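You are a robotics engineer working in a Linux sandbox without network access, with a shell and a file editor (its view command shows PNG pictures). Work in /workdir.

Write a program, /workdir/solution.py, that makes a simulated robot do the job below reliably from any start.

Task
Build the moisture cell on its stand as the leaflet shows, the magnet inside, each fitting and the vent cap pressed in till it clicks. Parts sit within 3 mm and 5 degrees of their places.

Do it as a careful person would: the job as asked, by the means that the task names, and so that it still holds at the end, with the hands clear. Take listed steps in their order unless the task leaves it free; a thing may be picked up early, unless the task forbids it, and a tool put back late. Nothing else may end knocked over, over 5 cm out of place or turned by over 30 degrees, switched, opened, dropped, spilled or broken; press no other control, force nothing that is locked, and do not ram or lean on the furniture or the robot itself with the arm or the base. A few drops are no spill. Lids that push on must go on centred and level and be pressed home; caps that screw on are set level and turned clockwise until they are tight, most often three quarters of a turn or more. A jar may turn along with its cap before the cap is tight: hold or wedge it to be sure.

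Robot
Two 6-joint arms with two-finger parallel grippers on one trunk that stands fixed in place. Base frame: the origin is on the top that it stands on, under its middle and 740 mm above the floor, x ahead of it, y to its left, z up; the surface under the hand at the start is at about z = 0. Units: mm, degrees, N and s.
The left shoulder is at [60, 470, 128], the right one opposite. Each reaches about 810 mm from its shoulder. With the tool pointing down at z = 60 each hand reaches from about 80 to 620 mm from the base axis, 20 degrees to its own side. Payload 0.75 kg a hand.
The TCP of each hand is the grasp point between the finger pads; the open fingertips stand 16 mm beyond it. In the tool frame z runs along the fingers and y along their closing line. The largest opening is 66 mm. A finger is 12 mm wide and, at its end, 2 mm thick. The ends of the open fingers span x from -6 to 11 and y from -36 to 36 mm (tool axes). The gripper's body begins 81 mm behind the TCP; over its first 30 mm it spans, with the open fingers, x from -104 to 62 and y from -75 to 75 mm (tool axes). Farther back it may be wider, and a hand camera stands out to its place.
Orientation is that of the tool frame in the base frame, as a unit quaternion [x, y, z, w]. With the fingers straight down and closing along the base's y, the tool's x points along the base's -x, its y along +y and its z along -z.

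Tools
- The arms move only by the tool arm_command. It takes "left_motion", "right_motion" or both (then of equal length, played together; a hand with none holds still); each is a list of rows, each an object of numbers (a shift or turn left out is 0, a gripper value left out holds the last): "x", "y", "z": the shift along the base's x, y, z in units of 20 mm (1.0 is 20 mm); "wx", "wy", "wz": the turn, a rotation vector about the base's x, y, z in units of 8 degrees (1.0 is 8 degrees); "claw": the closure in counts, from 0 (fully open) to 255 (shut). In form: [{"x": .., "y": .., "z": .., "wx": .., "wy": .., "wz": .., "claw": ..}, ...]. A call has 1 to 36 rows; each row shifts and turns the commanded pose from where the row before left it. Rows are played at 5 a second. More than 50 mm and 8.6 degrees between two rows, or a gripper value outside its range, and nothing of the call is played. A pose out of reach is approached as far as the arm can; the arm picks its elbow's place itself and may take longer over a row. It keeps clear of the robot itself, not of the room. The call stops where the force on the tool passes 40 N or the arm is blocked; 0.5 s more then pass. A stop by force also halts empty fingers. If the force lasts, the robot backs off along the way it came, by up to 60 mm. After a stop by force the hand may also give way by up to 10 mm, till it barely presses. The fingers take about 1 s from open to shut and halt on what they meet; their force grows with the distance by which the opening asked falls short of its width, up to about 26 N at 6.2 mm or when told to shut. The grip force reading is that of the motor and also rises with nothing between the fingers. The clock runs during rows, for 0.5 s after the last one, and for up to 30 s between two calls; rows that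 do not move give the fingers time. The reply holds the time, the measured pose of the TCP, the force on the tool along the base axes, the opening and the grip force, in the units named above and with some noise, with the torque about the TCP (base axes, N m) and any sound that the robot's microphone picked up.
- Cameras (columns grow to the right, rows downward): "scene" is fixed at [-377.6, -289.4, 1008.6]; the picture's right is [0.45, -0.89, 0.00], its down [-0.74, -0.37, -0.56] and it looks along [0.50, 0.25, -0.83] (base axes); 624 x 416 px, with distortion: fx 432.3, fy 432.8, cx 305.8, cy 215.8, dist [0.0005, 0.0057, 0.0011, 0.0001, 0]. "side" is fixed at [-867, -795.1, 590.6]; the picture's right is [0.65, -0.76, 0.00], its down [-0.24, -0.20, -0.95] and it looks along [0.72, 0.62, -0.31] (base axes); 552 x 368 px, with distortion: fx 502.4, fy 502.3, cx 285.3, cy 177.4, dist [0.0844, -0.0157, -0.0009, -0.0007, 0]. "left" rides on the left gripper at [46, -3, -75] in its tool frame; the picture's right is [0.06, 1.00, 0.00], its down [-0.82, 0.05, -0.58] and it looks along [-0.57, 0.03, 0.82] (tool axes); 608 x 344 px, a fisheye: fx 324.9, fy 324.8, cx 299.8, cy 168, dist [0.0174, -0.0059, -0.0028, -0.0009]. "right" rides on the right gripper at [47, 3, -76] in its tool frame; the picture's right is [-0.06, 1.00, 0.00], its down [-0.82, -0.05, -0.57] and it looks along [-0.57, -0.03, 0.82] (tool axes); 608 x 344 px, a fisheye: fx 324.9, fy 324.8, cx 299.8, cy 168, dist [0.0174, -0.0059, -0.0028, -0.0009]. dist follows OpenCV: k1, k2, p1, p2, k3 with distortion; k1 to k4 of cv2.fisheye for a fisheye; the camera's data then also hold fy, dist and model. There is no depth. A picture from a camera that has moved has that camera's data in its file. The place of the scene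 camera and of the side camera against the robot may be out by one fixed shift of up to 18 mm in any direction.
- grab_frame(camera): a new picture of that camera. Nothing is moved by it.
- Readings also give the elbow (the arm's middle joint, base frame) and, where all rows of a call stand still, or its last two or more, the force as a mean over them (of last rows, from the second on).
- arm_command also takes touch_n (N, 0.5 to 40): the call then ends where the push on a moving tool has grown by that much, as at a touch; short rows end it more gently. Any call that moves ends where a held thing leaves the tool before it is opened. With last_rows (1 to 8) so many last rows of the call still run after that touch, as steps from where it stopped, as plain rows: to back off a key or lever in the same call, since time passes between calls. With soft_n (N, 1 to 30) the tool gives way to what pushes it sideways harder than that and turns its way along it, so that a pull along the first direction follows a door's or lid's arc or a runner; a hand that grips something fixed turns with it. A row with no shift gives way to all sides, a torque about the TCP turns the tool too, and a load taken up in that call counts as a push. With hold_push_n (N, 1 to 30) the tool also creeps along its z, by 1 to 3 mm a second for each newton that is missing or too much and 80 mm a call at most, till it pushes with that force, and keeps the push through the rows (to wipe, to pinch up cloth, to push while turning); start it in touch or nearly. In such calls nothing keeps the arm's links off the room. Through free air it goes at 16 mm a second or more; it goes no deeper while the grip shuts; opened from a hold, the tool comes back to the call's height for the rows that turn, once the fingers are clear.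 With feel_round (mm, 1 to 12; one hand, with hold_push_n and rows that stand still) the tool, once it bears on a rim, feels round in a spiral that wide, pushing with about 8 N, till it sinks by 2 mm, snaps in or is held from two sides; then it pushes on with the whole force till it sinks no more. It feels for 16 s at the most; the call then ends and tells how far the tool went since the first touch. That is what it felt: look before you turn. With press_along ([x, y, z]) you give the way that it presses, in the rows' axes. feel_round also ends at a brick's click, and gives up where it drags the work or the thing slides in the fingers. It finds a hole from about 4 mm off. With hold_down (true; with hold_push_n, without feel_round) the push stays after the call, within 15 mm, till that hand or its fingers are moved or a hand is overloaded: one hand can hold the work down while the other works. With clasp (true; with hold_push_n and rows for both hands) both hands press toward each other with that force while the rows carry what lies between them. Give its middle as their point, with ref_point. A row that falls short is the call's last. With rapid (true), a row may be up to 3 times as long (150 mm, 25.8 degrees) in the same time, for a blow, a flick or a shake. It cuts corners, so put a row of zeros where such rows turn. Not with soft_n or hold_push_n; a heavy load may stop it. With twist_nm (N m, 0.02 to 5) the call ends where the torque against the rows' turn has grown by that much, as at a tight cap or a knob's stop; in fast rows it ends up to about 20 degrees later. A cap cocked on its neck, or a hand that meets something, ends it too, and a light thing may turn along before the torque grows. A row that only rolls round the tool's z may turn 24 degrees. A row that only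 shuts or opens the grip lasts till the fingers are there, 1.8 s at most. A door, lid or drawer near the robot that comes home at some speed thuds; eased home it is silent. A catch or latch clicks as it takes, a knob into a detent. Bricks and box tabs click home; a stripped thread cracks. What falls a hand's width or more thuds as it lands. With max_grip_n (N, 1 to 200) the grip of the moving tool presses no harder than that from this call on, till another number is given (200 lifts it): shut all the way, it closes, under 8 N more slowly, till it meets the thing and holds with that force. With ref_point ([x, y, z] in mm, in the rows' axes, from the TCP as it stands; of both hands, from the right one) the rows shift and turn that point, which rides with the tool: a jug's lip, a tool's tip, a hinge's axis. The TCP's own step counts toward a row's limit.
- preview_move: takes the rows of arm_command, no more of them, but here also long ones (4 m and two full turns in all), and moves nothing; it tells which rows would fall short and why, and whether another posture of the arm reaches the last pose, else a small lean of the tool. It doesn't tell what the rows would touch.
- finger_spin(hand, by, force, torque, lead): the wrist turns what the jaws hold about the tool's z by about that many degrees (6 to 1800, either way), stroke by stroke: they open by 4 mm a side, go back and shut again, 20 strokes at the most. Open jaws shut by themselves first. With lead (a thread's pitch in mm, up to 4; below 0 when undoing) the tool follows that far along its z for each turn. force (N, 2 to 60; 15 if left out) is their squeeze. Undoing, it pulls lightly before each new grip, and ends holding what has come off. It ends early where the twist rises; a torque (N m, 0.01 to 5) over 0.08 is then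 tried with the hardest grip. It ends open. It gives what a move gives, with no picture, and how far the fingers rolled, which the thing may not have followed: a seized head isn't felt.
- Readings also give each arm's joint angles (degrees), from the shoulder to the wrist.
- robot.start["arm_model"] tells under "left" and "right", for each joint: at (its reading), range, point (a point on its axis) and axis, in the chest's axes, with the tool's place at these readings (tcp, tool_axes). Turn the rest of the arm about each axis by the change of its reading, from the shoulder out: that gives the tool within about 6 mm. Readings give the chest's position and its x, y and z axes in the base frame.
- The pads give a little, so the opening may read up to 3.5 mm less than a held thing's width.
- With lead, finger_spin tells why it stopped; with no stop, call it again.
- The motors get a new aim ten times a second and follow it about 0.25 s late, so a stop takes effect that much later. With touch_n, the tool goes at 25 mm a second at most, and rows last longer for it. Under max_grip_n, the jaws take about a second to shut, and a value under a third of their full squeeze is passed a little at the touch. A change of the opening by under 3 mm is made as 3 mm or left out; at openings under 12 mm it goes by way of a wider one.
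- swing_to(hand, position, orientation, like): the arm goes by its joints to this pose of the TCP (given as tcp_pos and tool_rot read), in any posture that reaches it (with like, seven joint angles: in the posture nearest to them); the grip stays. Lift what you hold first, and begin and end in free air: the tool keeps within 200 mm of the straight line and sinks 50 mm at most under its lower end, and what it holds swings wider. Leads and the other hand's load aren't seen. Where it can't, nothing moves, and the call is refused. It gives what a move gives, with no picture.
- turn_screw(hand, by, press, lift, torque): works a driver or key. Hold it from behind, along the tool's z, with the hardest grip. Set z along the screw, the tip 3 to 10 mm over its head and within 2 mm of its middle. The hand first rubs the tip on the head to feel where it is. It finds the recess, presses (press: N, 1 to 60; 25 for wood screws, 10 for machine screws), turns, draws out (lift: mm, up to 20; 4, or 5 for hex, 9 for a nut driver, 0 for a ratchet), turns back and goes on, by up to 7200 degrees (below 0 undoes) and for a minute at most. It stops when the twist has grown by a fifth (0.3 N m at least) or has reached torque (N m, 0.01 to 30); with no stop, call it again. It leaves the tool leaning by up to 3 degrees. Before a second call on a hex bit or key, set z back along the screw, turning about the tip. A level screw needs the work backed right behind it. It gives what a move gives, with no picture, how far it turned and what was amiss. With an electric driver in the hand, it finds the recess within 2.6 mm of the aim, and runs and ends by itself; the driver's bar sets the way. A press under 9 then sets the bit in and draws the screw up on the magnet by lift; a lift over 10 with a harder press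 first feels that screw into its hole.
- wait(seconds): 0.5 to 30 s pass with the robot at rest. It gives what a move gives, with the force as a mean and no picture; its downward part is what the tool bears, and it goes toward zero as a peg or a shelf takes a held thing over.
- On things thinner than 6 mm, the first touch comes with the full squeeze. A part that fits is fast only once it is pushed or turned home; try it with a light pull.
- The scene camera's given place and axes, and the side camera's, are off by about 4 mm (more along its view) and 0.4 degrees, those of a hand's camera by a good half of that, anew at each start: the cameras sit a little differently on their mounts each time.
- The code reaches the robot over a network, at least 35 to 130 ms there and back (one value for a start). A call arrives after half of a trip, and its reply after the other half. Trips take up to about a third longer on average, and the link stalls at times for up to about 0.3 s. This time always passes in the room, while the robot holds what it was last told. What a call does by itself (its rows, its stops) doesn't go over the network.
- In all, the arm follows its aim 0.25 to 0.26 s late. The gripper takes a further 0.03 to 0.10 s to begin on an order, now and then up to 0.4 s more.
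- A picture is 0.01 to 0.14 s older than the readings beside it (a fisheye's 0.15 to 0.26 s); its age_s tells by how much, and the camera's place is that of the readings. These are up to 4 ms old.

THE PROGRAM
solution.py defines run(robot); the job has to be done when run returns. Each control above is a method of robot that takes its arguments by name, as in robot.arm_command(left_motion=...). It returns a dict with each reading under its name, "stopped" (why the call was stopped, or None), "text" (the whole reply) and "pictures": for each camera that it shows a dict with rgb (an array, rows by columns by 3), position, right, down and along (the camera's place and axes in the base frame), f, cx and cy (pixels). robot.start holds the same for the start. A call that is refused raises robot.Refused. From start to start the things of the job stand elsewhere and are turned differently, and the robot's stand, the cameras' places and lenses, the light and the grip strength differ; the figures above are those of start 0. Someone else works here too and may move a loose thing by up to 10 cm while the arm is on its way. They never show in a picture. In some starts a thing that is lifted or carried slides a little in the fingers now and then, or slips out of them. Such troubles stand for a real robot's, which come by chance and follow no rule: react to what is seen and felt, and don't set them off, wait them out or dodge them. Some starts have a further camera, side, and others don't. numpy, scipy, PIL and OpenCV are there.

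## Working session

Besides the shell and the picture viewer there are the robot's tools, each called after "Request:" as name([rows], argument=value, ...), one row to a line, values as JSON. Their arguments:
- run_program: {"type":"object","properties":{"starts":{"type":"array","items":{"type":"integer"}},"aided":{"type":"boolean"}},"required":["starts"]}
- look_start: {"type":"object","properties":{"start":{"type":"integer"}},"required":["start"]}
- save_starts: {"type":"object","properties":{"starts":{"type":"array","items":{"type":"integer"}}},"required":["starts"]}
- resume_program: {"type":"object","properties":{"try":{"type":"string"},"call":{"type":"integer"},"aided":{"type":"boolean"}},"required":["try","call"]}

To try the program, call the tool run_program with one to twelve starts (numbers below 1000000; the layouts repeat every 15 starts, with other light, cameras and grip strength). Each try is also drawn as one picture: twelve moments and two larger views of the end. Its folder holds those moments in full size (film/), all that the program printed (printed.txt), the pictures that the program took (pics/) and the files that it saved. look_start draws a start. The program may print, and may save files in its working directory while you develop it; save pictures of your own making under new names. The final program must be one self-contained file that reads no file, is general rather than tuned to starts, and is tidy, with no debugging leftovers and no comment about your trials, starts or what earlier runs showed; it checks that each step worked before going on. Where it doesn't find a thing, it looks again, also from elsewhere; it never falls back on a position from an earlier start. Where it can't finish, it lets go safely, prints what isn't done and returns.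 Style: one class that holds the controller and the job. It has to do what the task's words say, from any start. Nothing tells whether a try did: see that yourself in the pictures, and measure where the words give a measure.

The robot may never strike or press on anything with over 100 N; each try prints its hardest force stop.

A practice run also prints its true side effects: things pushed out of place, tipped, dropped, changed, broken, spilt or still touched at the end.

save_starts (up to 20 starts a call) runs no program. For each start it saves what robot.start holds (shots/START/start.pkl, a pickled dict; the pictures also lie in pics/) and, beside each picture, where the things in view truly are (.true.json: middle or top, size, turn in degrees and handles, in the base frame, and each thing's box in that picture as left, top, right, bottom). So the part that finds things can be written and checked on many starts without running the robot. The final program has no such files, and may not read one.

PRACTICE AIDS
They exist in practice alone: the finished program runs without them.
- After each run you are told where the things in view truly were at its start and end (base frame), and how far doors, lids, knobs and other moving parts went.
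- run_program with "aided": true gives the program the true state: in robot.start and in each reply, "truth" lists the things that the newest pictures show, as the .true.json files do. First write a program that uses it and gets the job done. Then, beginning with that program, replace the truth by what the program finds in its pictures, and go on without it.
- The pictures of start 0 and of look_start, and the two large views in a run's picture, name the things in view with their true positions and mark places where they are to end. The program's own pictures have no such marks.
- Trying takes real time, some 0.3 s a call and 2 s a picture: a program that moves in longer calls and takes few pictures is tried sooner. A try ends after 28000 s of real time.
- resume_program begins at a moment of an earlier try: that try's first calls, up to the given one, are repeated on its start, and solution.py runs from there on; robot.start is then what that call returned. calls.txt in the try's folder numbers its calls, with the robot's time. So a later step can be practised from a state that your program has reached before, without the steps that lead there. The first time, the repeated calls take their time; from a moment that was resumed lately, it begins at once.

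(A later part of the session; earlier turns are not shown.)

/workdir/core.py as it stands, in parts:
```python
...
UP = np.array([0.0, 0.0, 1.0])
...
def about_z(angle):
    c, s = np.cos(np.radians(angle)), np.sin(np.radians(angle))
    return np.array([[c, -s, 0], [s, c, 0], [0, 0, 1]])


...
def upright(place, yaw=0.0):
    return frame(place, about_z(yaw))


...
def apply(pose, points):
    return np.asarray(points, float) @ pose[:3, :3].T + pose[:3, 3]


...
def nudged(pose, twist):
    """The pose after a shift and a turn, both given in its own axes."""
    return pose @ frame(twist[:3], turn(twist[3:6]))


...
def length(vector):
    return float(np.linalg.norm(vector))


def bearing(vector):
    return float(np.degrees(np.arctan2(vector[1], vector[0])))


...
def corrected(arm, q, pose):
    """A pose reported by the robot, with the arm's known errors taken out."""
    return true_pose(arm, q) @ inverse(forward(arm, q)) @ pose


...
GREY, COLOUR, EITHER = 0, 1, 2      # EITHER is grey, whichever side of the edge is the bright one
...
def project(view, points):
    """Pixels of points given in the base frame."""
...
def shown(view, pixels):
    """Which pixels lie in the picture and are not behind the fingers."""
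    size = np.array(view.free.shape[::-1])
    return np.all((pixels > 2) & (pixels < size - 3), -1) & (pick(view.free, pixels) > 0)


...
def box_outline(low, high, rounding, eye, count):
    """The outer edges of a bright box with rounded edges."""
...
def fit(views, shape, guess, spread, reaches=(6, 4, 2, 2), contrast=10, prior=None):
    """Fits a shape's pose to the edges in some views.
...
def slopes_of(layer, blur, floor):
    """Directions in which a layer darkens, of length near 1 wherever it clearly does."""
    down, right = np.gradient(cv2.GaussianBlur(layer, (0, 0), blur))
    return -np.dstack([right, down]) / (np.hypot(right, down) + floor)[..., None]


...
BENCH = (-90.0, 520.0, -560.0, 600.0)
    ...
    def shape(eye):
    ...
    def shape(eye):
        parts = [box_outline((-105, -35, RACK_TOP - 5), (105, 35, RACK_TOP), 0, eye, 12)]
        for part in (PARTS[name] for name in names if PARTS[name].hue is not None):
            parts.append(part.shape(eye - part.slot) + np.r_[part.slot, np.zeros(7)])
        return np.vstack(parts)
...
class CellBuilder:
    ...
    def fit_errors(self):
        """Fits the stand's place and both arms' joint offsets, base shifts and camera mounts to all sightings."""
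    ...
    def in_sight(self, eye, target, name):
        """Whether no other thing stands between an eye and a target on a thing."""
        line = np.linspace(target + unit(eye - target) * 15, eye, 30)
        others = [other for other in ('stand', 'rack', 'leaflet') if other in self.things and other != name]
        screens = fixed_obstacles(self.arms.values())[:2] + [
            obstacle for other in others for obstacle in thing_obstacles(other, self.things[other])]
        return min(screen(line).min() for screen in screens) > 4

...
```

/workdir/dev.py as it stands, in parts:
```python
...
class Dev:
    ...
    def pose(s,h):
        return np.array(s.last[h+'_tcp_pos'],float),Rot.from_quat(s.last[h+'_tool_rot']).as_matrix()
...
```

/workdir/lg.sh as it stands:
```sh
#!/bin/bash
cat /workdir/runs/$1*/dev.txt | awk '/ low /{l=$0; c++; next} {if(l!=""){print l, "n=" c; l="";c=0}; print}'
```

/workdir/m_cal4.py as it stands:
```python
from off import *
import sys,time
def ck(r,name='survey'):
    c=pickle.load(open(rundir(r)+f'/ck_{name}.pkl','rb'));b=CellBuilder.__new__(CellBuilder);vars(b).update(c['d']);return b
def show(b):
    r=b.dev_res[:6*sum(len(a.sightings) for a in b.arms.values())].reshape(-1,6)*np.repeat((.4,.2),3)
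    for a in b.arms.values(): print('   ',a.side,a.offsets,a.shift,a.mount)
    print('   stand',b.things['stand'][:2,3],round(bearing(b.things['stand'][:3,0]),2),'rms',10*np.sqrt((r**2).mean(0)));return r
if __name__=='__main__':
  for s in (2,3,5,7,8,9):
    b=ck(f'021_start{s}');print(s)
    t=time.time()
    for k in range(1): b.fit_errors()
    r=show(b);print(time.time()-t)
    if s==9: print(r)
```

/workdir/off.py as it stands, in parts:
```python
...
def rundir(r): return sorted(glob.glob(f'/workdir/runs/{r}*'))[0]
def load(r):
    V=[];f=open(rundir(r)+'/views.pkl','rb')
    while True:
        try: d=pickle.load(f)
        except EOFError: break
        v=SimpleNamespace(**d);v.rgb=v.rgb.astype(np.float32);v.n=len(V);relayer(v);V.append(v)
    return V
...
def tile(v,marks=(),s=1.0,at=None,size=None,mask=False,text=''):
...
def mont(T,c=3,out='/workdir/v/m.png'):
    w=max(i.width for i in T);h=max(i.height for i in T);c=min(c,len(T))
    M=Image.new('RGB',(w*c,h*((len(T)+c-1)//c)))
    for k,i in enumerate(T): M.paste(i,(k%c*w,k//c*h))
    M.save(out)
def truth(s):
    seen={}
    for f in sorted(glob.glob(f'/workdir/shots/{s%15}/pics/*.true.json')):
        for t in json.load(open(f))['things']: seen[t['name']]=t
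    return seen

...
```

View /workdir/start0/pics/000_scene.png

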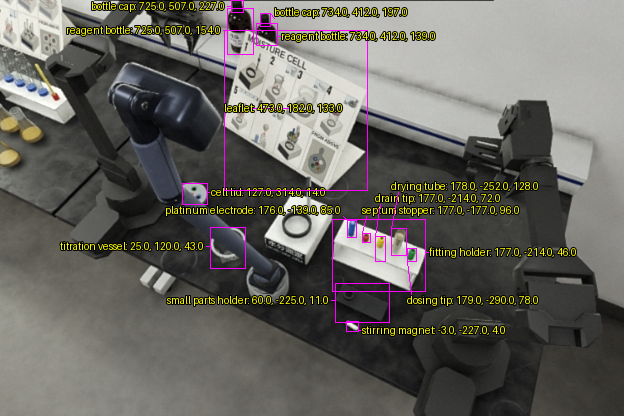

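```bash
cd /workdir && cat fake.py; python3 - <<'E'
from off import *
for s in range(15):
    t=truth(s)
    print(s,' | '.join(f"{n[:14]} {np.round(v['centre']).astype(int).tolist()} {v['yaw']:.0f}" for n,v in t.items() if n in('stirring magnet','vent cap','titration vessel','cell lid','fitting holder') or 'small' in n or 'tray' in n))
print(list(truth(0)))
print([ (n,v['size']) for n,v in truth(0).items()])
E
```

```text
"kinematic stand-in for smoke tests: python3 fake.py START"
import pickle,sys,runpy,os,copy
import numpy as np
from core import *
class Fake:
    class Refused(Exception): pass
    def __init__(s,n):
        s.start=pickle.load(open(f'/workdir/shots/{n}/start.pkl','rb'));s.r=copy.copy(s.start);s.n=0
        s.a={h:make_arm(h,s.start) for h in('left','right')}
        s.T={h:frame(s.start[h+'_tcp_pos'],Rotation.from_quat(s.start[h+'_tool_rot']).as_matrix()) for h in s.a}
    def arm_command(s,**k):
        s.n+=1
        for h in s.a:
            for r in k.get(h+'_motion',[]):
                g=lambda *n:np.array([r.get(x,0) for x in n])
                s.T[h]=frame(s.T[h][:3,3]+20*g('x','y','z'),turn(8*g('wx','wy','wz'))@s.T[h][:3,:3])
                if 'claw' in r: s.r[h+'_opening']=66*(1-r['claw']/255)
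                s.r['time_s']+=.2
            q=backward(s.a[h],s.T[h])*s.a[h].signs
            s.r[h+'_tcp_pos']=s.T[h][:3,3];s.r[h+'_tool_rot']=Rotation.from_matrix(s.T[h][:3,:3]).as_quat();s.r[h+'_joint angles']=np.insert(q,2,0)
        s.r['text']='';return dict(s.r)
    def grab_frame(s,camera):
        p=dict(s.start['pictures'][camera])
        if camera in s.a:
            C=s.T[camera]@CAMERA_IN_TOOL[camera];p.update(position=C[:3,3],right=C[:3,0],down=C[:3,1],along=C[:3,2])
        return {'pictures':{camera:p}}
if __name__=='__main__':
    os.chdir('/tmp');f=Fake(int(sys.argv[1]));runpy.run_path('/workdir/solution.py')['run'](f);print('calls',f.n)
0 titration vess [25, 120, 43] 48 | cell lid [127, 314, 14] 144 | stirring magne [-3, -227, 4] -98 | vent cap [247, -190, 12] 150 | fitting holder [177, -214, 46] -89 | small parts ho [60, -225, 11] -90
1 titration vess [162, 133, 43] -59 | cell lid [39, 287, 14] 179 | stirring magne [-3, -192, 4] 91 | vent cap [246, -259, 12] 63 | fitting holder [163, -231, 46] -98 | small parts ho [60, -225, 11] -90
2 titration vess [127, 130, 43] -23 | cell lid [121, 284, 14] -100 | stirring magne [18, -260, 16] -174 | vent cap [92, -145, 12] -86 | fitting holder [186, -314, 46] -59 | small parts ho [33, -260, 11] -59
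3 titration vess [215, 139, 43] -148 | cell lid [88, 263, 14] -171 | stirring magne [141, -131, 4] -152 | vent cap [255, -379, 12] -142 | fitting holder [184, -285, 46] -90 | small parts ho [60, -225, 11] -90
4 titration vess [182, 51, 43] -141 | cell lid [56, 131, 14] -3 | stirring magne [127, -215, 4] -37 | vent cap [61, -158, 12] -132 | fitting holder [258, -341, 46] -111 | small parts ho [-1, -196, 11] -116
5 titration vess [21, 297, 43] -169 | cell lid [258, 297, 14] -42 | stirring magne [163, -325, 4] 131 | vent cap [37, -228, 12] 179 | fitting holder [231, -126, 46] -119
6 titration vess [148, 192, 43] 121 | cell lid [6, 208, 14] -90 | stirring magne [88, -323, 4] 68 | vent cap [20, -135, 12] -36 | fitting holder [278, -200, 46] -56 | small parts ho [77, -280, 11] -119
7 titration vess [20, 243, 43] -99 | cell lid [244, 306, 14] -61 | stirring magne [11, -225, 4] -99 | vent cap [265, -238, 12] 127 | fitting holder [196, -93, 46] -122 | small parts ho [60, -125, 11] -90
8 titration vess [133, 314, 43] 20 | cell lid [9, 169, 14] -164 | stirring magne [234, -3, 4] -56 | vent cap [124, -22, 12] -155 | fitting holder [196, -199, 46] -121 | small parts ho [60, -125, 11] -90
9 titration vess [187, 239, 43] -62 | cell lid [8, 252, 14] -168 | stirring magne [190, -88, 4] -72 | vent cap [1, -168, 12] -42 | fitting holder [281, -196, 46] -93 | small parts ho [60, -125, 11] -90
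10 titration vess [206, 239, 43] -3 | cell lid [59, 262, 14] 3 | stirring magne [2, -328, 4] -16 | vent cap [270, -96, 12] 118 | fitting holder [141, -144, 46] -93 | small parts ho [60, -125, 11] -90
11 titration vess [157, 168, 43] -180 | cell lid [191, 340, 14] -5 | stirring magne [227, -125, 4] -10 | vent cap [234, -86, 12] -71 | fitting holder [269, -297, 46] -114
12 titration vess [220, 287, 43] 105 | cell lid [18, 287, 14] -97 | stirring magne [122, -171, 4] -111 | vent cap [56, -242, 12] 92 | fitting holder [260, -198, 46] -51 | small parts ho [60, -125, 11] -90
13 titration vess [196, 165, 43] 122 | cell lid [114, 313, 14] -90 | stirring magne [38, -115, 4] -1 | vent cap [187, -81, 12] 108 | fitting holder [249, -295, 46] -103
14 titration vess [21, 241, 43] -177 | cell lid [228, 442, 14] -6 | stirring magne [390, -85, 4] -42 | vent cap [138, 192, 12] -141 | fitting holder [185, -138, 46] -101 | small parts ho [60, -125, 11] -90
['titration vessel', 'cell lid', 'stirring magnet', 'septum stopper', 'dosing tip', 'drain tip', 'platinum electrode', 'drying tube', 'vent cap', 'fitting holder', 'bottle cap', 'leaflet', 'reagent bottle', 'small parts holder']
[('titration vessel', [82.0, 82.0, 86.0]), ('cell lid', [90.0, 125.0, 27.0]), ('stirring magnet', [30.0, 8.0, 8.0]), ('septum stopper', [16.0, 16.0, 32.0]), ('dosing tip', [16.0, 16.0, 96.0]), ('drain tip', [16.0, 16.0, 108.0]), ('platinum electrode', [16.0, 16.0, 118.0]), ('drying tube', [22.0, 22.0, 96.0]), ('vent cap', [24.0, 24.0, 23.0]), ('fitting holder', [210.0, 70.0, 92.0]), ('bottle cap', [29.0, 29.0, 27.0]), ('leaflet', [420.0, 193.0, 265.0]), ('reagent bottle', [68.0, 68.0, 137.0]), ('small parts holder', [120.0, 50.0, 22.0])]
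```

```bash
cd /workdir && cat > m_hold.py <<'E'
from m_cal4 import *
import core,time
def spotted2(views, rows, yaws, count, scale=2.0, floor=8, blur=.9):
    xs, ys = np.arange(*BENCH[:2], scale), np.arange(*BENCH[2:], scale)
    plane = np.dstack([*np.meshgrid(xs, ys), np.full((len(ys), len(xs)), rows[0, 2])])
    slopes, sights = 0, 0
    for view in views:
        pixels = project(view, plane).astype(np.float32)
        visible = shown(view, pixels)[..., None]
        slopes = slopes + visible * slopes_of(cv2.remap(view.layers[GREY], pixels, None, cv2.INTER_LINEAR), blur, floor)
        sights = sights + visible
    slopes = (slopes / np.maximum(sights, min(len(views), 3))).astype(np.float32)
    global SL;SL=slopes
    half = int(np.hypot(rows[:, 0], rows[:, 1]).max() / scale) + 3
    scores = []
    for yaw in yaws:
        kernel = np.zeros((2 * half + 1, 2 * half + 1, 2), np.float32)
        at = np.rint(rows[:, :3] @ about_z(yaw).T / scale).astype(int) + half
        np.add.at(kernel, (at[:, 1], at[:, 0]), (rows[:, 3:6] @ about_z(yaw).T)[:, :2] / len(rows))
        kernel = cv2.GaussianBlur(kernel, (0, 0), 0.7)
        scores.append(sum(cv2.filter2D(slopes[..., k], -1, kernel[..., k], borderType=0) for k in (0, 1)))
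    best, scores, poses = np.argmax(scores, 0), np.max(scores, 0), []
    for _ in range(count):
        row, column = np.unravel_index(scores.argmax(), scores.shape)
        poses.append((round(float(scores[row,column]),2),plane[row, column][:2].tolist(), int(yaws[best[row, column]])))
        cv2.circle(scores, (int(column), int(row)), half // 2, 0, -1)
    return poses
def getV(r):
    b=ck(r);b.fit_errors();V=[v for v in load(r) if v.tag=='cal'][1:]
    for v in V: a=b.arms[v.side];v.pose=nudged(corrected(a,v.joints,v.reported),a.mount)
    return b,V
if __name__=='__main__':
  T=[]
  for r in sys.argv[1:]:
    s=int(rundir(r).split('start')[-1]);b,V=getV(r);t=truth(s).get('small parts holder')
    rows=box_outline((-60,-25,11.99),(60,25,12),0,UP*1e4,40)
    print(s,t and (t['centre'],t['yaw']%180))
    for fl in (1,): print('   ',fl,spotted2(V,rows,range(0,180,3),4,floor=fl))
    im=np.dstack([128+200*SL[...,0],128+200*SL[...,1],np.full(SL.shape[:2],128)]).clip(0,255).astype(np.uint8)[:330]
    T.append(Image.fromarray(im))
  mont(T,4)
E
python3 m_hold.py 023_start0 023_start4 023_start6 023_start10 023_start11 023_start12 023_start13 023_start14 021_start2 021_start3 021_start5 021_start7
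```

```text
0 ([60.0, -225.0, 11.0], 90.0)
    1 [(0.7, [60.0, -226.0], 90), (0.4, [130.0, 362.0], 132), (0.38, [110.0, 330.0], 60), (0.38, [390.0, 8.0], 165)]
4 ([-1.0, -196.0, 11.0], 64.0)
    1 [(0.72, [2.0, -196.0], 63), (0.47, [248.0, -338.0], 66), (0.43, [146.0, 474.0], 90), (0.41, [186.0, 470.0], 168)]
6 ([77.0, -280.0, 11.0], 61.0)
    1 [(0.67, [78.0, -282.0], 63), (0.46, [6.0, 202.0], 18), (0.46, [280.0, 170.0], 168), (0.4, [350.0, 538.0], 162)]
10 ([60.0, -125.0, 11.0], 90.0)
    1 [(0.58, [58.0, -128.0], 90), (0.43, [134.0, 472.0], 90), (0.39, [96.0, -136.0], 0), (0.36, [132.0, -94.0], 87)]
11 None
    1 [(0.76, [68.0, -224.0], 90), (0.51, [264.0, -290.0], 69), (0.45, [66.0, -272.0], 84), (0.39, [180.0, 348.0], 168)]
12 ([60.0, -125.0, 11.0], 90.0)
    1 [(0.77, [58.0, -124.0], 90), (0.48, [20.0, 286.0], 9), (0.4, [-18.0, 318.0], 90), (0.39, [208.0, -528.0], 165)]
13 None
    1 [(0.82, [72.0, -188.0], 102), (0.46, [234.0, -290.0], 75), (0.46, [78.0, 342.0], 96), (0.43, [242.0, -250.0], 81)]
14 ([60.0, -125.0, 11.0], 90.0)
    1 [(0.74, [60.0, -126.0], 90), (0.41, [250.0, 420.0], 6), (0.41, [386.0, 202.0], 168), (0.39, [178.0, -526.0], 12)]
2 ([33.0, -260.0, 11.0], 121.0)
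    1 [(0.64, [26.0, -262.0], 120), (0.41, [200.0, -316.0], 120), (0.41, [46.0, -294.0], 120), (0.39, [180.0, 454.0], 177)]
3 ([60.0, -225.0, 11.0], 90.0)
    1 [(0.79, [60.0, -226.0], 90), (0.44, [134.0, 470.0], 90), (0.44, [424.0, 62.0], 171), (0.43, [58.0, -270.0], 87)]
5 None
    1 [(0.76, [62.0, -126.0], 90), (0.5, [218.0, -122.0], 63), (0.42, [452.0, 110.0], 177), (0.4, [8.0, 318.0], 123)]
7 ([60.0, -125.0, 11.0], 90.0)
    1 [(0.77, [64.0, -124.0], 90), (0.4, [398.0, 190.0], 171), (0.4, [196.0, -534.0], 6), (0.38, [140.0, 476.0], 90)]
```

View /workdir/v/m.png

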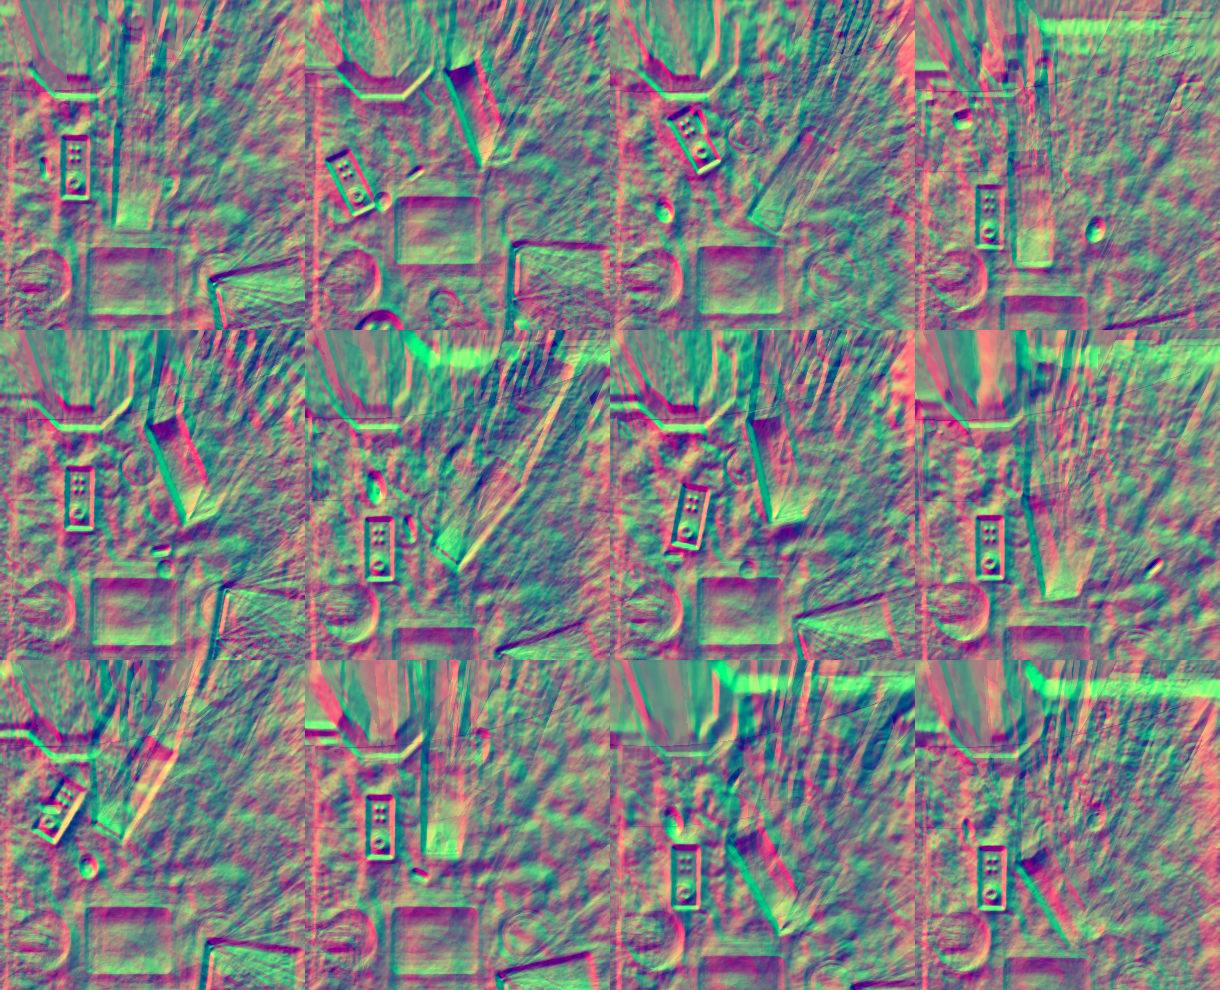

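```bash
cd /workdir && cat > m_hold2.py <<'E'
from m_hold import *
T=[]
top=lambda eye: box_outline((-60,-25,11.99),(60,25,12),0,UP*1e4,14)
for r,g in (('021_start3',(60,-226,90)),('021_start2',(26,-262,120)),('023_start6',(78,-282,63))):
    b,V=getV(r);P=upright((g[0],g[1],0),g[2])
    W=[v for v in V if shown(v,project(v,P[:3,3])) and b.in_sight(v.pose[:3,3],P[:3,3]+UP*12,'x') and length(v.pose[:3,3]-P[:3,3])<450]
    f=fit(W,top,P,(5,5,.1,0,0,5),(5,3,2),3);P=f.pose;print(len(W),P[:3,3],bearing(P[:3,0]),f.match,truth(int(r.split('start')[1]))['small parts holder'])
    for z in (12,17,22):
        xs,ys=np.arange(-80,80,.4),np.arange(-45,45,.4)
        pl=apply(P,np.dstack([*np.meshgrid(xs,ys),np.full((len(ys),len(xs)),z)]))
        im=np.mean([cv2.remap(v.layers[0],project(v,pl).astype(np.float32),None,cv2.INTER_CUBIC) for v in W],0)
        lo,hi=np.percentile(im,(1,95));im=np.dstack([((im-lo)/(hi-lo)*220).clip(0,255)]*3).astype(np.uint8)
        for x in range(-60,61,10): im[-8:,int((x+80)/.4)]=(255,0,0)
        for y in range(-30,31,10): im[int((y+45)/.4),:8]=(255,0,0)
        T.append(Image.fromarray(im))
mont(T,3)
E
python3 m_hold2.py
```

```text
4 [  59.8 -226.6   -0.0] 90.51308986594239 0.7379679144385026 {'name': 'small parts holder', 'centre': [60.0, -225.0, 11.0], 'size': [120.0, 50.0, 22.0], 'yaw': -90.0, 'tilt': 0, 'foot_top_z': [0.0, 22.0], 'box': [287, 316, 370, 368]}
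2 [  28.6 -261.0   -0.0] 121.48016565690949 0.6785714285714286 {'name': 'small parts holder', 'centre': [33.0, -260.0, 11.0], 'size': [120.0, 50.0, 22.0], 'yaw': -59.0, 'tilt': 0, 'foot_top_z': [0.0, 22.0], 'box': [236, 148, 275, 164]}
3 [  78.3 -282.5   -0.0] 61.041189121482944 0.9006622516556292 {'name': 'small parts holder', 'centre': [77.0, -280.0, 11.0], 'size': [120.0, 50.0, 22.0], 'yaw': -119.0, 'tilt': 0, 'foot_top_z': [0.0, 22.0], 'box': [325, 279, 390, 322]}
```

View /workdir/v/m.png

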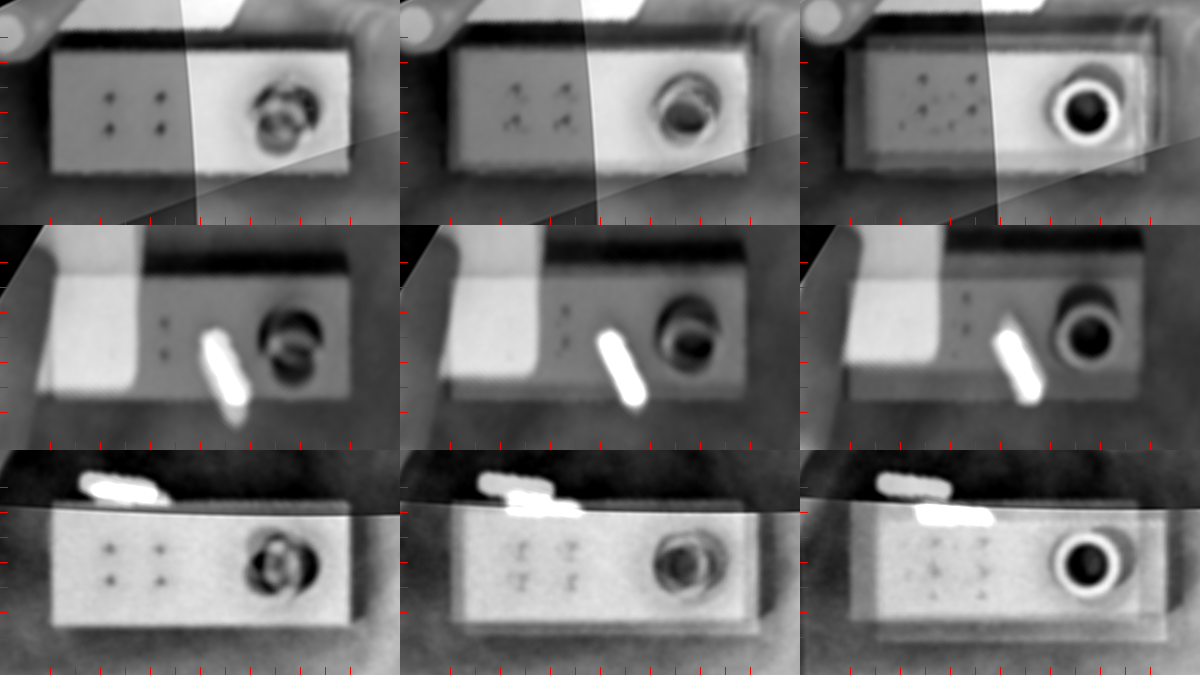

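```bash
cd /workdir && for n in vessel magnet lid rack "vent cap"; do echo "$n: $(grep -h "confirm $n" runs/023*/dev.txt | sed 's/.*\[\(.*\)\].*/\1/' | awk '{printf "%s ", $3}')"; done; python3 - <<'E'
import glob,re,collections,numpy as np
np.set_printoptions(precision=1,suppress=True)
for f in sorted(glob.glob('/workdir/runs/023*/dev.txt')):
    d=collections.defaultdict(list)
    for l in open(f):
        m=re.match(r'\s+T \d+ (.*) true-believed \[(.*)\]',l)
        if m: d[m[1]].append(list(map(float,m[2].split())))
    print(f[18:30],*[f"{k[:4]}{np.mean(v,0)}" for k,v in d.items()])
E
./lg.sh 023_start4 | head -60
```

```text
vessel: 2.5 4.3 2.6 3.2 1.9 3.1 3.3 2.4 
magnet: 5.5 8.7 0.3 6.6 6.1 7.1 5.4 5.4 0.8 3.0 -0.2 
lid: 0.7 2.6 1.5 1.9 2.0 2.0 
rack: 0.8 1.2 0.7 0.2 -0.1 3.6 1.7 0.9 0.9 1.4 2.0 2.4 2.9 1.5 1.9 1.9 1.6 0.5 1.4 1.3 1.6 1.7 0.6 1.8 1.8 
vent cap: 8.6 7.0 7.4 9.0 7.4 
start0/dev.t vess[ 2.2 -1.3 -2.6] magn[ 3.2 -0.3 -1.4] lid[ 2.  -1.5 -0.5] sept[ 3.2  1.1 -0.3] dosi[3.5 0.1 0.2] drai[3.  0.8 0.2] plat[ 2.6 -0.6  0. ] dryi[ 3.  -3.2  0.7] vent[ 2.6 -0.9  0.3]
start10/dev. vess[ 2.7  0.8 -2.4] magn[ 5.6  3.3 -3.1] lid[3.8 1.9 0.1] sept[ 4.7  0.4 -2.8] dosi[4.7 2.2 0.7] drai[4.2 1.7 0.6] plat[ 4.1  0.7 -0.8] dryi[4.  4.9 0.3] vent[ 4.1  3.2 -0.6]
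start11/dev. vess[-6.  -3.3 -2.4]
start12/dev. vess[ 0.5 -3.8 -2.1] magn[ 1.3 -0.5 -2.7] lid[ 0.6 -2.5 -0.3] sept[ 1.  -0.6 -0.6] dosi[ 1.5 -1.5 -0.8] drai[ 1.4 -0.6  0.6] plat[ 1.8 -2.1 -0.4] dryi[ 1.6 -1.5 -1.6] vent[ 1.3  0.5 -0.9]
start13/dev. vess[ 0.5 -0.4 -3.2] magn[ 1.8  0.8 -1.3]
start14/dev. vess[-1.2 -0.8 -2.1] magn[-0.6  3.  -1.3] lid[-1.5  3.3 -0.8] sept[-1.   2.1 -1.3] dosi[-1.   3.  -0.9] drai[ 0.3  3.9 -0.6] plat[-1.1  1.8 -0.6] dryi[ 0.9  4.1 -0.2] vent[ 0.8  0.7 -0.6]
start4/dev.t vess[-4.   2.1 -2.8] magn[-3.7  2.2 -1.8] lid[-3.8 -0.2 -0.9] sept[-3.2  1.  -0.1] dosi[-2.5  0.5  0.3] drai[-3.   1.1 -1.1] plat[-4.8  0.1 -0.6] dryi[-3.4  0.6 -0.2] vent[-3.6  0.3 -0.1]
start6/dev.t vess[ 0.6  1.6 -2.2]
cal left 9 9 q [-0.0  0.1  0.4  0.0 -3.0  1.5] sh [-0.0  0.0  1.5] mt [-1.0 -0.4 -2.1 -0.3  0.0  0.0] rms [  6.3  11.3   7.8   1.7   1.3   1.1] stand [ 163.0 -102.7] 0.17 fing [ 0.5  0.4 -1.3] 0.97 real 38.22
cal right 9 9 q [ 0.0  0.4 -0.8  0.3 -0.3  0.7] sh [ 0.1 -2.7 -1.0] mt [-2.0  2.5 -7.2  0.3 -0.1 -0.1] rms [ 4.8  8.7  6.7  1.5  1.4  1.3] stand [ 159.0 -100.5] -0.23 fing [ 0.6 -0.0 -0.5] 0.91 real 86.45
leaflet [ 321.0  139.0]
  candidates rack [(2.4, [261.0, -343.0, 1.0]), (2.3, [261.0, -343.0, 1.0]), (2.3, [261.0, -343.0, 1.0]), (2.3, [261.0, -343.0, 1.0])]
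  candidates vessel [(6.6, [187.0, 51.0, 1.0]), (-1.7, [16.0, -62.0, -0.0]), (-2.0, [31.0, -41.0, 0.0])]
  candidates lid [(4.3, [60.0, 113.0, 0.0]), (2.9, [60.0, 113.0, 0.0])]
  candidates magnet [(6.1, [130.0, -216.0, 5.0]), (2.6, [131.0, -216.0, 13.0]), (2.4, [132.0, -216.0, 13.0]), (1.1, [313.0, 175.0, 15.0])]
  candidates vent cap [(5.6, [65.0, -159.0, 8.0]), (5.6, [65.0, -159.0, 8.0]), (0.0, [63.0, 182.0, 10.0]), (-0.0, [125.0, -51.0, 8.0])]
== checkpoint survey 57 t 142.4 real 200.11
  sight vessel [ 0.2  0.3  1.2] match 1.0 sight 1.0 view 27
  sight vessel [-0.2  0.5  0.4] match 1.0 sight 1.0 view 28
  confirm vessel [ 187.0   51.5    3.3] 1 1.0
plan vessel right 60.85 [ 80.5  38.6  56.8  -0.3  85.4 -11.3] lean 0.0 5.7
  sight vessel [-1.7 -1.8 -2.3] match 1.0 sight 0.61 view 29
  grip miss [ 0.0  0.0  0.4 -0.2 -0.2 -0.4] moved [ 0.7 -0.1 -0.5 -0.1  0.2 -0.0] op 4.7
      T 82 vessel true-believed [-4.0  2.1 -2.8] tilt 1 bel 0.16
  load 30 [ 0.2  1.2 -1.7 -0.2  0.2  0.0] 0.68 0.52
       low [-8.7  7.8  4.9] [-0.6  0.0  5.3] n=8
== checkpoint vessel 100 t 223.2 real 256.31
  sight magnet [ 0.8  0.5 -0.0] match 1.0 sight 1.0 view 32
  sight magnet [ 0.2 -0.3 -0.1] match 1.0 sight 1.0 view 33
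  confirm magnet [ 130.9 -215.5    5.4] 143 1.0
plan magnet right 48.6 [  56.2   -2.1  141.3   34.4   45.8 -113.2] lean 24.0 8
  sight magnet [ 0.8 -0.8  0.2] match 1.0 sight 1.0 view 34
  grip miss [ 0.5 -0.2  0.5  0.1  0.0 -0.3] moved [ 0.9 -0.4 -0.6  0.1 -0.3  0.4] op 7.0
      T 118 magnet true-believed [-3.7  2.2 -1.8] tilt 0 bel 0.18
  load 35 [ 0.5  0.0  0.5  0.0  0.0 -0.0] 0.25 0.2
       low [-5.4  6.1 -3.4] [ 0.3 -0.5  2.7] n=7
      T MOVED 131 arm_command vessel [ 154.0 -104.0  107.0] -> [ 155.0 -101.0  105.0] tilt 0 yaw -151.0
== checkpoint magnet 133 t 289.4 real 297.12
  sight lid [-0.5  0.4  1.0] match 0.99 sight 0.85 view 37
  sight lid [ 0.7  0.5 -0.1] match 1.0 sight 0.94 view 38
  confirm lid [  60.0  114.0    2.0] 87 0.98
plan lid left 52.75 [-106.5    3.8  128.7   30.2   60.6 -124.3] lean 26.0 24
  sight lid [-1.5  0.2 -0.3] match 1.0 sight 0.76 view 39
  grip miss [-0.8 -0.3  0.1 -0.2 -0.0  0.1] moved [-0.5  0.4  0.6 -0.0 -0.1  0.0] op 22.6
      T 150 lid true-believed [-4.1  0.3 -1.0] tilt 0 bel 0.88
  load 40 [-0.1  1.2  0.4  0.4  0.3 -0.2] 1.0 0.85
       low [ -1.7   6.3 -62.0] [ 3.4 -9.1  3.6] n=11
      T 169 lid true-believed [-3.4 -0.7 -0.8] tilt 2 bel 0.68
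  load 41 [-0.0  0.7 -0.4  1.5 -0.2 -0.0] 1.0 0.86
       low [ -2.8 -22.4  -2.1] [-2.2  6.5  1.7] n=9
== checkpoint lid 188 t 372.3 real 355.05
  sight rack [ 1.3  0.5  1.1] match 0.92 sight 0.89 view 43
  sight rack [ 0.1 -0.4  0.1] match 0.87 sight 0.93 view 44
  confirm rack [ 262.4 -342.3    1.6] -111 0.89
plan septum stopper right 51.42 [ 37.1 -12.9 126.2  -0.3  67.5 147.5] lean 0.0 16.0
  sight septum stopper [-0.3 -0.1  0.5] match 1.0 sight 1.0 view 45
  grip miss [ 0.3  0.5 -0.1 -0.0  0.1  0.1] moved [-0.0  0.2  0.8 -0.1 -0.1  0.0] op 14.6
      T 207 septum stopper true-believed [-3.2  1.0 -0.1] tilt 0 bel 0.41
  load 46 [ 0.2 -0.2  0.1  0.1  0.4 -0.0] 0.84 0.48
  cell 46 [-0.2 -1.5  0.5  0.0  0.0  0.9] 0.84 0.7
       low [-2.3 -0.3  5.5] [ 0.7  0.7  2.2] n=9
press right [75.1  5.1 90.1 -0.3 85.7 -0.6] 0.0
  cell 47 [-0.4  0.5 -0.1 -0.0  0.0 -0.1] 0.86 0.68
       low [-2.8 -0.7 51.7] [ 0.6  3.8  7.2] n=6
   call 234 {} {'heard': 'snap'}
       push 12 [ 158.9 -102.0  180.7] [  1.2   2.5  15.3]
== checkpoint septum stopper 237 t 462.3 real 408.29
  sight rack [-0.0  0.4  0.7] match 0.93 sight 0.87 view 48
```

```bash
cd /workdir && for r in runs/021_start2 runs/021_start7 runs/023*; do echo -n "$r: "; awk '/ push /{f=$2; z=$NF} /^press/{n++} /checkpoint/{if(n) printf "%s(%s)x%d ", f, z, n; n=0; f="-"; z=""}' $r/dev.txt; echo; done; grep -c BLOCKED runs/02[13]*/dev.txt; grep -h "^plan" runs/023*/dev.txt | cut -c1-110 | sort | awk '{print}' | head -70
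```

```text
runs/021_start2: 12(13.4])x1 26(20.3])x1 19(18.7])x1 26(19.3])x1 19(19.7])x1 19(17.8])x1 
runs/021_start7: 19(25.8])x1 26(18.2])x1 12(21.2])x1 12(23.4])x1 19(18.9])x1 19(16.6])x1 
runs/023_start0: 12(7.6])x1 12(13.1])x1 19(20.2])x1 19(16.8])x1 19(17.4])x1 19(19.4])x1 
runs/023_start10: 32(-0.3])x1 26(24.0])x1 26(19.9])x1 12(17.6])x1 19(13.6])x1 19(23.0])x1 
runs/023_start11: 
runs/023_start12: 12(9.5])x1 26(23.1])x1 26(26.2])x1 12(20.8])x1 19(15.8])x1 19(16.7])x1 
runs/023_start13: 
runs/023_start14: 12(18.7])x1 26(25.0])x1 19(14.0])x1 12(24.2])x1 19(17.9])x1 19(22.9])x1 
runs/023_start4: 12(15.3])x1 12(19.4])x1 12(23.0])x1 19(22.2])x1 12(16.7])x1 19(22.3])x1 
runs/023_start6: 
runs/021_start2/dev.txt:1
runs/021_start3/dev.txt:3
runs/021_start4/dev.txt:0
runs/021_start5/dev.txt:0
runs/021_start6/dev.txt:0
runs/021_start7/dev.txt:0
runs/021_start8/dev.txt:0
runs/021_start9/dev.txt:7
runs/023_start0/dev.txt:0
runs/023_start10/dev.txt:0
runs/023_start11/dev.txt:0
runs/023_start12/dev.txt:0
runs/023_start13/dev.txt:7
runs/023_start14/dev.txt:0
runs/023_start4/dev.txt:0
runs/023_start6/dev.txt:0
plan dosing tip right 42.13 [ 58.9 -36.5 150.2  30.7  35.8 -50.8] lean 38.0 16.0
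plan dosing tip right 43.58 [  21.4    3.8  114.6   33.1   77.1 -125.5] lean 38.0 16.0
plan dosing tip right 44.3 [ 55.8 -33.1 148.9  30.7  30.1 -39.4] lean 38.0 16.0
plan dosing tip right 47.41 [  3.5 -34.8 142.5  15.2  69.9 -81.1] lean 15.0 16.0
plan dosing tip right 49.35 [ 45.0 -31.2 140.1  14.5  62.6 -45.3] lean 15.0 16.0
plan drain tip right 43.79 [ 71.6   2.7 111.8 -32.1  73.0 107.3] lean 28.0 16.0
plan drain tip right 44.09 [ 81.5  15.2  93.4 -10.5  97.6 153.5] lean 28.0 16.0
plan drain tip right 44.14 [ 74.0  18.6  89.3  -6.1  97.2 158.3] lean 28.0 16.0
plan drain tip right 47.64 [ 67.5  -1.5 113.3  -3.4  83.8 163.7] lean 15.0 16.0
plan drain tip right 47.89 [ 39.0 -10.3 123.3  -7.8  81.0 151.3] lean 15.0 16.0
plan drying tube right 58.94 [ 49.4 -21.1 126.5  -3.6  45.8  -4.6] lean 28.0 22.0
plan drying tube right 59.05 [ 71.8 -28.1 130.9   4.0  49.8 -10.0] lean 28.0 22.0
plan drying tube right 59.08 [ 66.5 -24.7 129.1   5.1  46.9  -0.4] lean 28.0 22.0
plan drying tube right 60.55 [ 26.3 -38.3 134.7   0.4  69.4  -3.5] lean 15.0 22.0
plan drying tube right 60.6 [ 59.6 -29.5 129.3   2.5  66.8   4.2] lean 15.0 22.0
plan lid left 52.75 [-106.5    3.8  128.7   30.2   60.6 -124.3] lean 26.0 24
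plan lid left 56.03 [-94.8 -24.8 153.8   5.2  49.1 -97.1] lean 0.0 24
plan lid left 57.37 [ -68.8   -7.5  138.0   -1.8   50.3 -159.3] lean 0.0 24
plan lid left 58.63 [-80.4 -16.4 146.6  -1.3  47.3 -42.4] lean 0.0 24
plan lid left 60.58 [  7.5 -19.5 149.7  -1.4  52.2  10.2] lean 0.0 24
plan lid left 60.61 [-86.1 -18.7 148.9  -1.8  50.6   6.3] lean 0.0 24
plan magnet right 35.75 [ 95.7   2.3 135.3  -8.6  17.9  14.8] lean 24.0 30
plan magnet right 35.97 [ 63.9  17.9 108.6  -1.6  54.9 -19.4] lean 0.0 30
plan magnet right 48.6 [  56.2   -2.1  141.3   34.4   45.8 -113.2] lean 24.0 8
plan magnet right 49.01 [128.8  -8.2 146.9 -14.6  62.8 151.7] lean 24.0 8
plan magnet right 49.63 [ 72.0 -11.6 150.2   3.7  54.1   7.3] lean 12.0 8
plan magnet right 50.05 [ 72.9 -11.8 150.1   5.0  54.2  11.6] lean 12.0 8
plan magnet right 50.4 [ 81.8  -0.3 136.0  -8.0  31.9  10.7] lean 12.0 8
plan magnet right 50.92 [ 52.5  37.2  75.1  -8.1  68.6 100.9] lean 12.0 8
plan magnet right 51.2 [ 72.5 -12.5 150.2   4.3  54.9   9.4] lean 12.0 8
plan magnet right 52.32 [  99.1    3.7  130.5    6.7   58.9   19.7] lean 12.0 8
plan magnet right 52.4 [ 74.8 -12.8 149.8   4.1  55.6   8.6] lean 12.0 8
plan platinum electrode left 51.43 [-75.7  31.3  68.4   3.1  43.3 -11.2] lean 38.0 16.0
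plan platinum electrode left 54.94 [-74.3  30.7  63.1  -0.3  73.6  -6.9] lean 15.0 16.0
plan platinum electrode left 55.06 [-83.1  29.9  64.9   4.7  68.4   1.3] lean 15.0 16.0
plan platinum electrode right 53.87 [ 68.8  -7.8 116.8   2.8  57.6   3.3] lean 15.0 16.0
plan platinum electrode right 55.23 [ 41.7 -17.3 126.1  -1.2  57.1   2.5] lean 15.0 16.0
plan septum stopper left 49.67 [-73.4  41.3  49.5  -8.3  78.1  25.0] lean 15.0 16.0
plan septum stopper left 50.03 [-83.1  40.1  51.8   2.0  71.6  11.5] lean 15.0 16.0
plan septum stopper right 45.35 [ 68.8   7.0 104.8 -17.0  75.2 118.8] lean 15.0 16.0
plan septum stopper right 51.19 [ 66.3  -4.1 116.8   2.4  68.9 161.0] lean 0.0 16.0
plan septum stopper right 51.42 [ 37.1 -12.9 126.2  -0.3  67.5 147.5] lean 0.0 16.0
plan vent cap left 45.28 [-57.3  -9.4 155.3 -85.4  24.0 111.8] lean 38.0 24
plan vent cap left 54.07 [-69.9  49.7  51.8  -2.6  63.7  30.1] lean 15.0 24
plan vent cap right 48.11 [111.3  14.0 123.3 -39.4  65.5 134.8] lean 38.0 24
plan vent cap right 50.14 [  82.6    8.7  126.8    8.8   69.6 -165.7] lean 28.0 24
plan vent cap right 53.5 [  48.1   14.6  112.5   14.7   65.3 -134.2] lean 15.0 24
plan vessel left 60.43 [-101.5   -0.4  115.9   -1.3   62.0   44.2] lean 0.0 5.7
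plan vessel left 60.68 [-69.4 -10.3 127.8   5.2  60.6   2.3] lean 0.0 5.7
plan vessel left 60.8 [-81.7  -5.5 122.7   2.5  62.5  -2.0] lean 0.0 5.7
plan vessel left 60.81 [-56.5 -15.7 132.7  -1.8  63.8  -4.3] lean 0.0 5.7
plan vessel left 60.86 [-107.4  -19.1  135.9   -1.4   65.6    2.6] lean 0.0 5.7
plan vessel left 60.92 [-72.1   1.0 115.0  -0.9  64.2   0.4] lean 0.0 5.7
plan vessel left 60.92 [-78.8  -1.5 117.6  -0.7  64.0  -2.9] lean 0.0 5.7
plan vessel right 60.85 [ 80.5  38.6  56.8  -0.3  85.4 -11.3] lean 0.0 5.7
```

```bash
cd /workdir && python3 - <<'E'
from off import *
T=[]
for r in ('023_start0','023_start4','023_start10','023_start14'):
    V=load(r)
    for tag in ('vessel','magnet','lid'):
        v=[v for v in V if v.tag==tag][-1];T.append(tile(v,s=.66))
mont(T,3)
E
```

```text
(no output)
```

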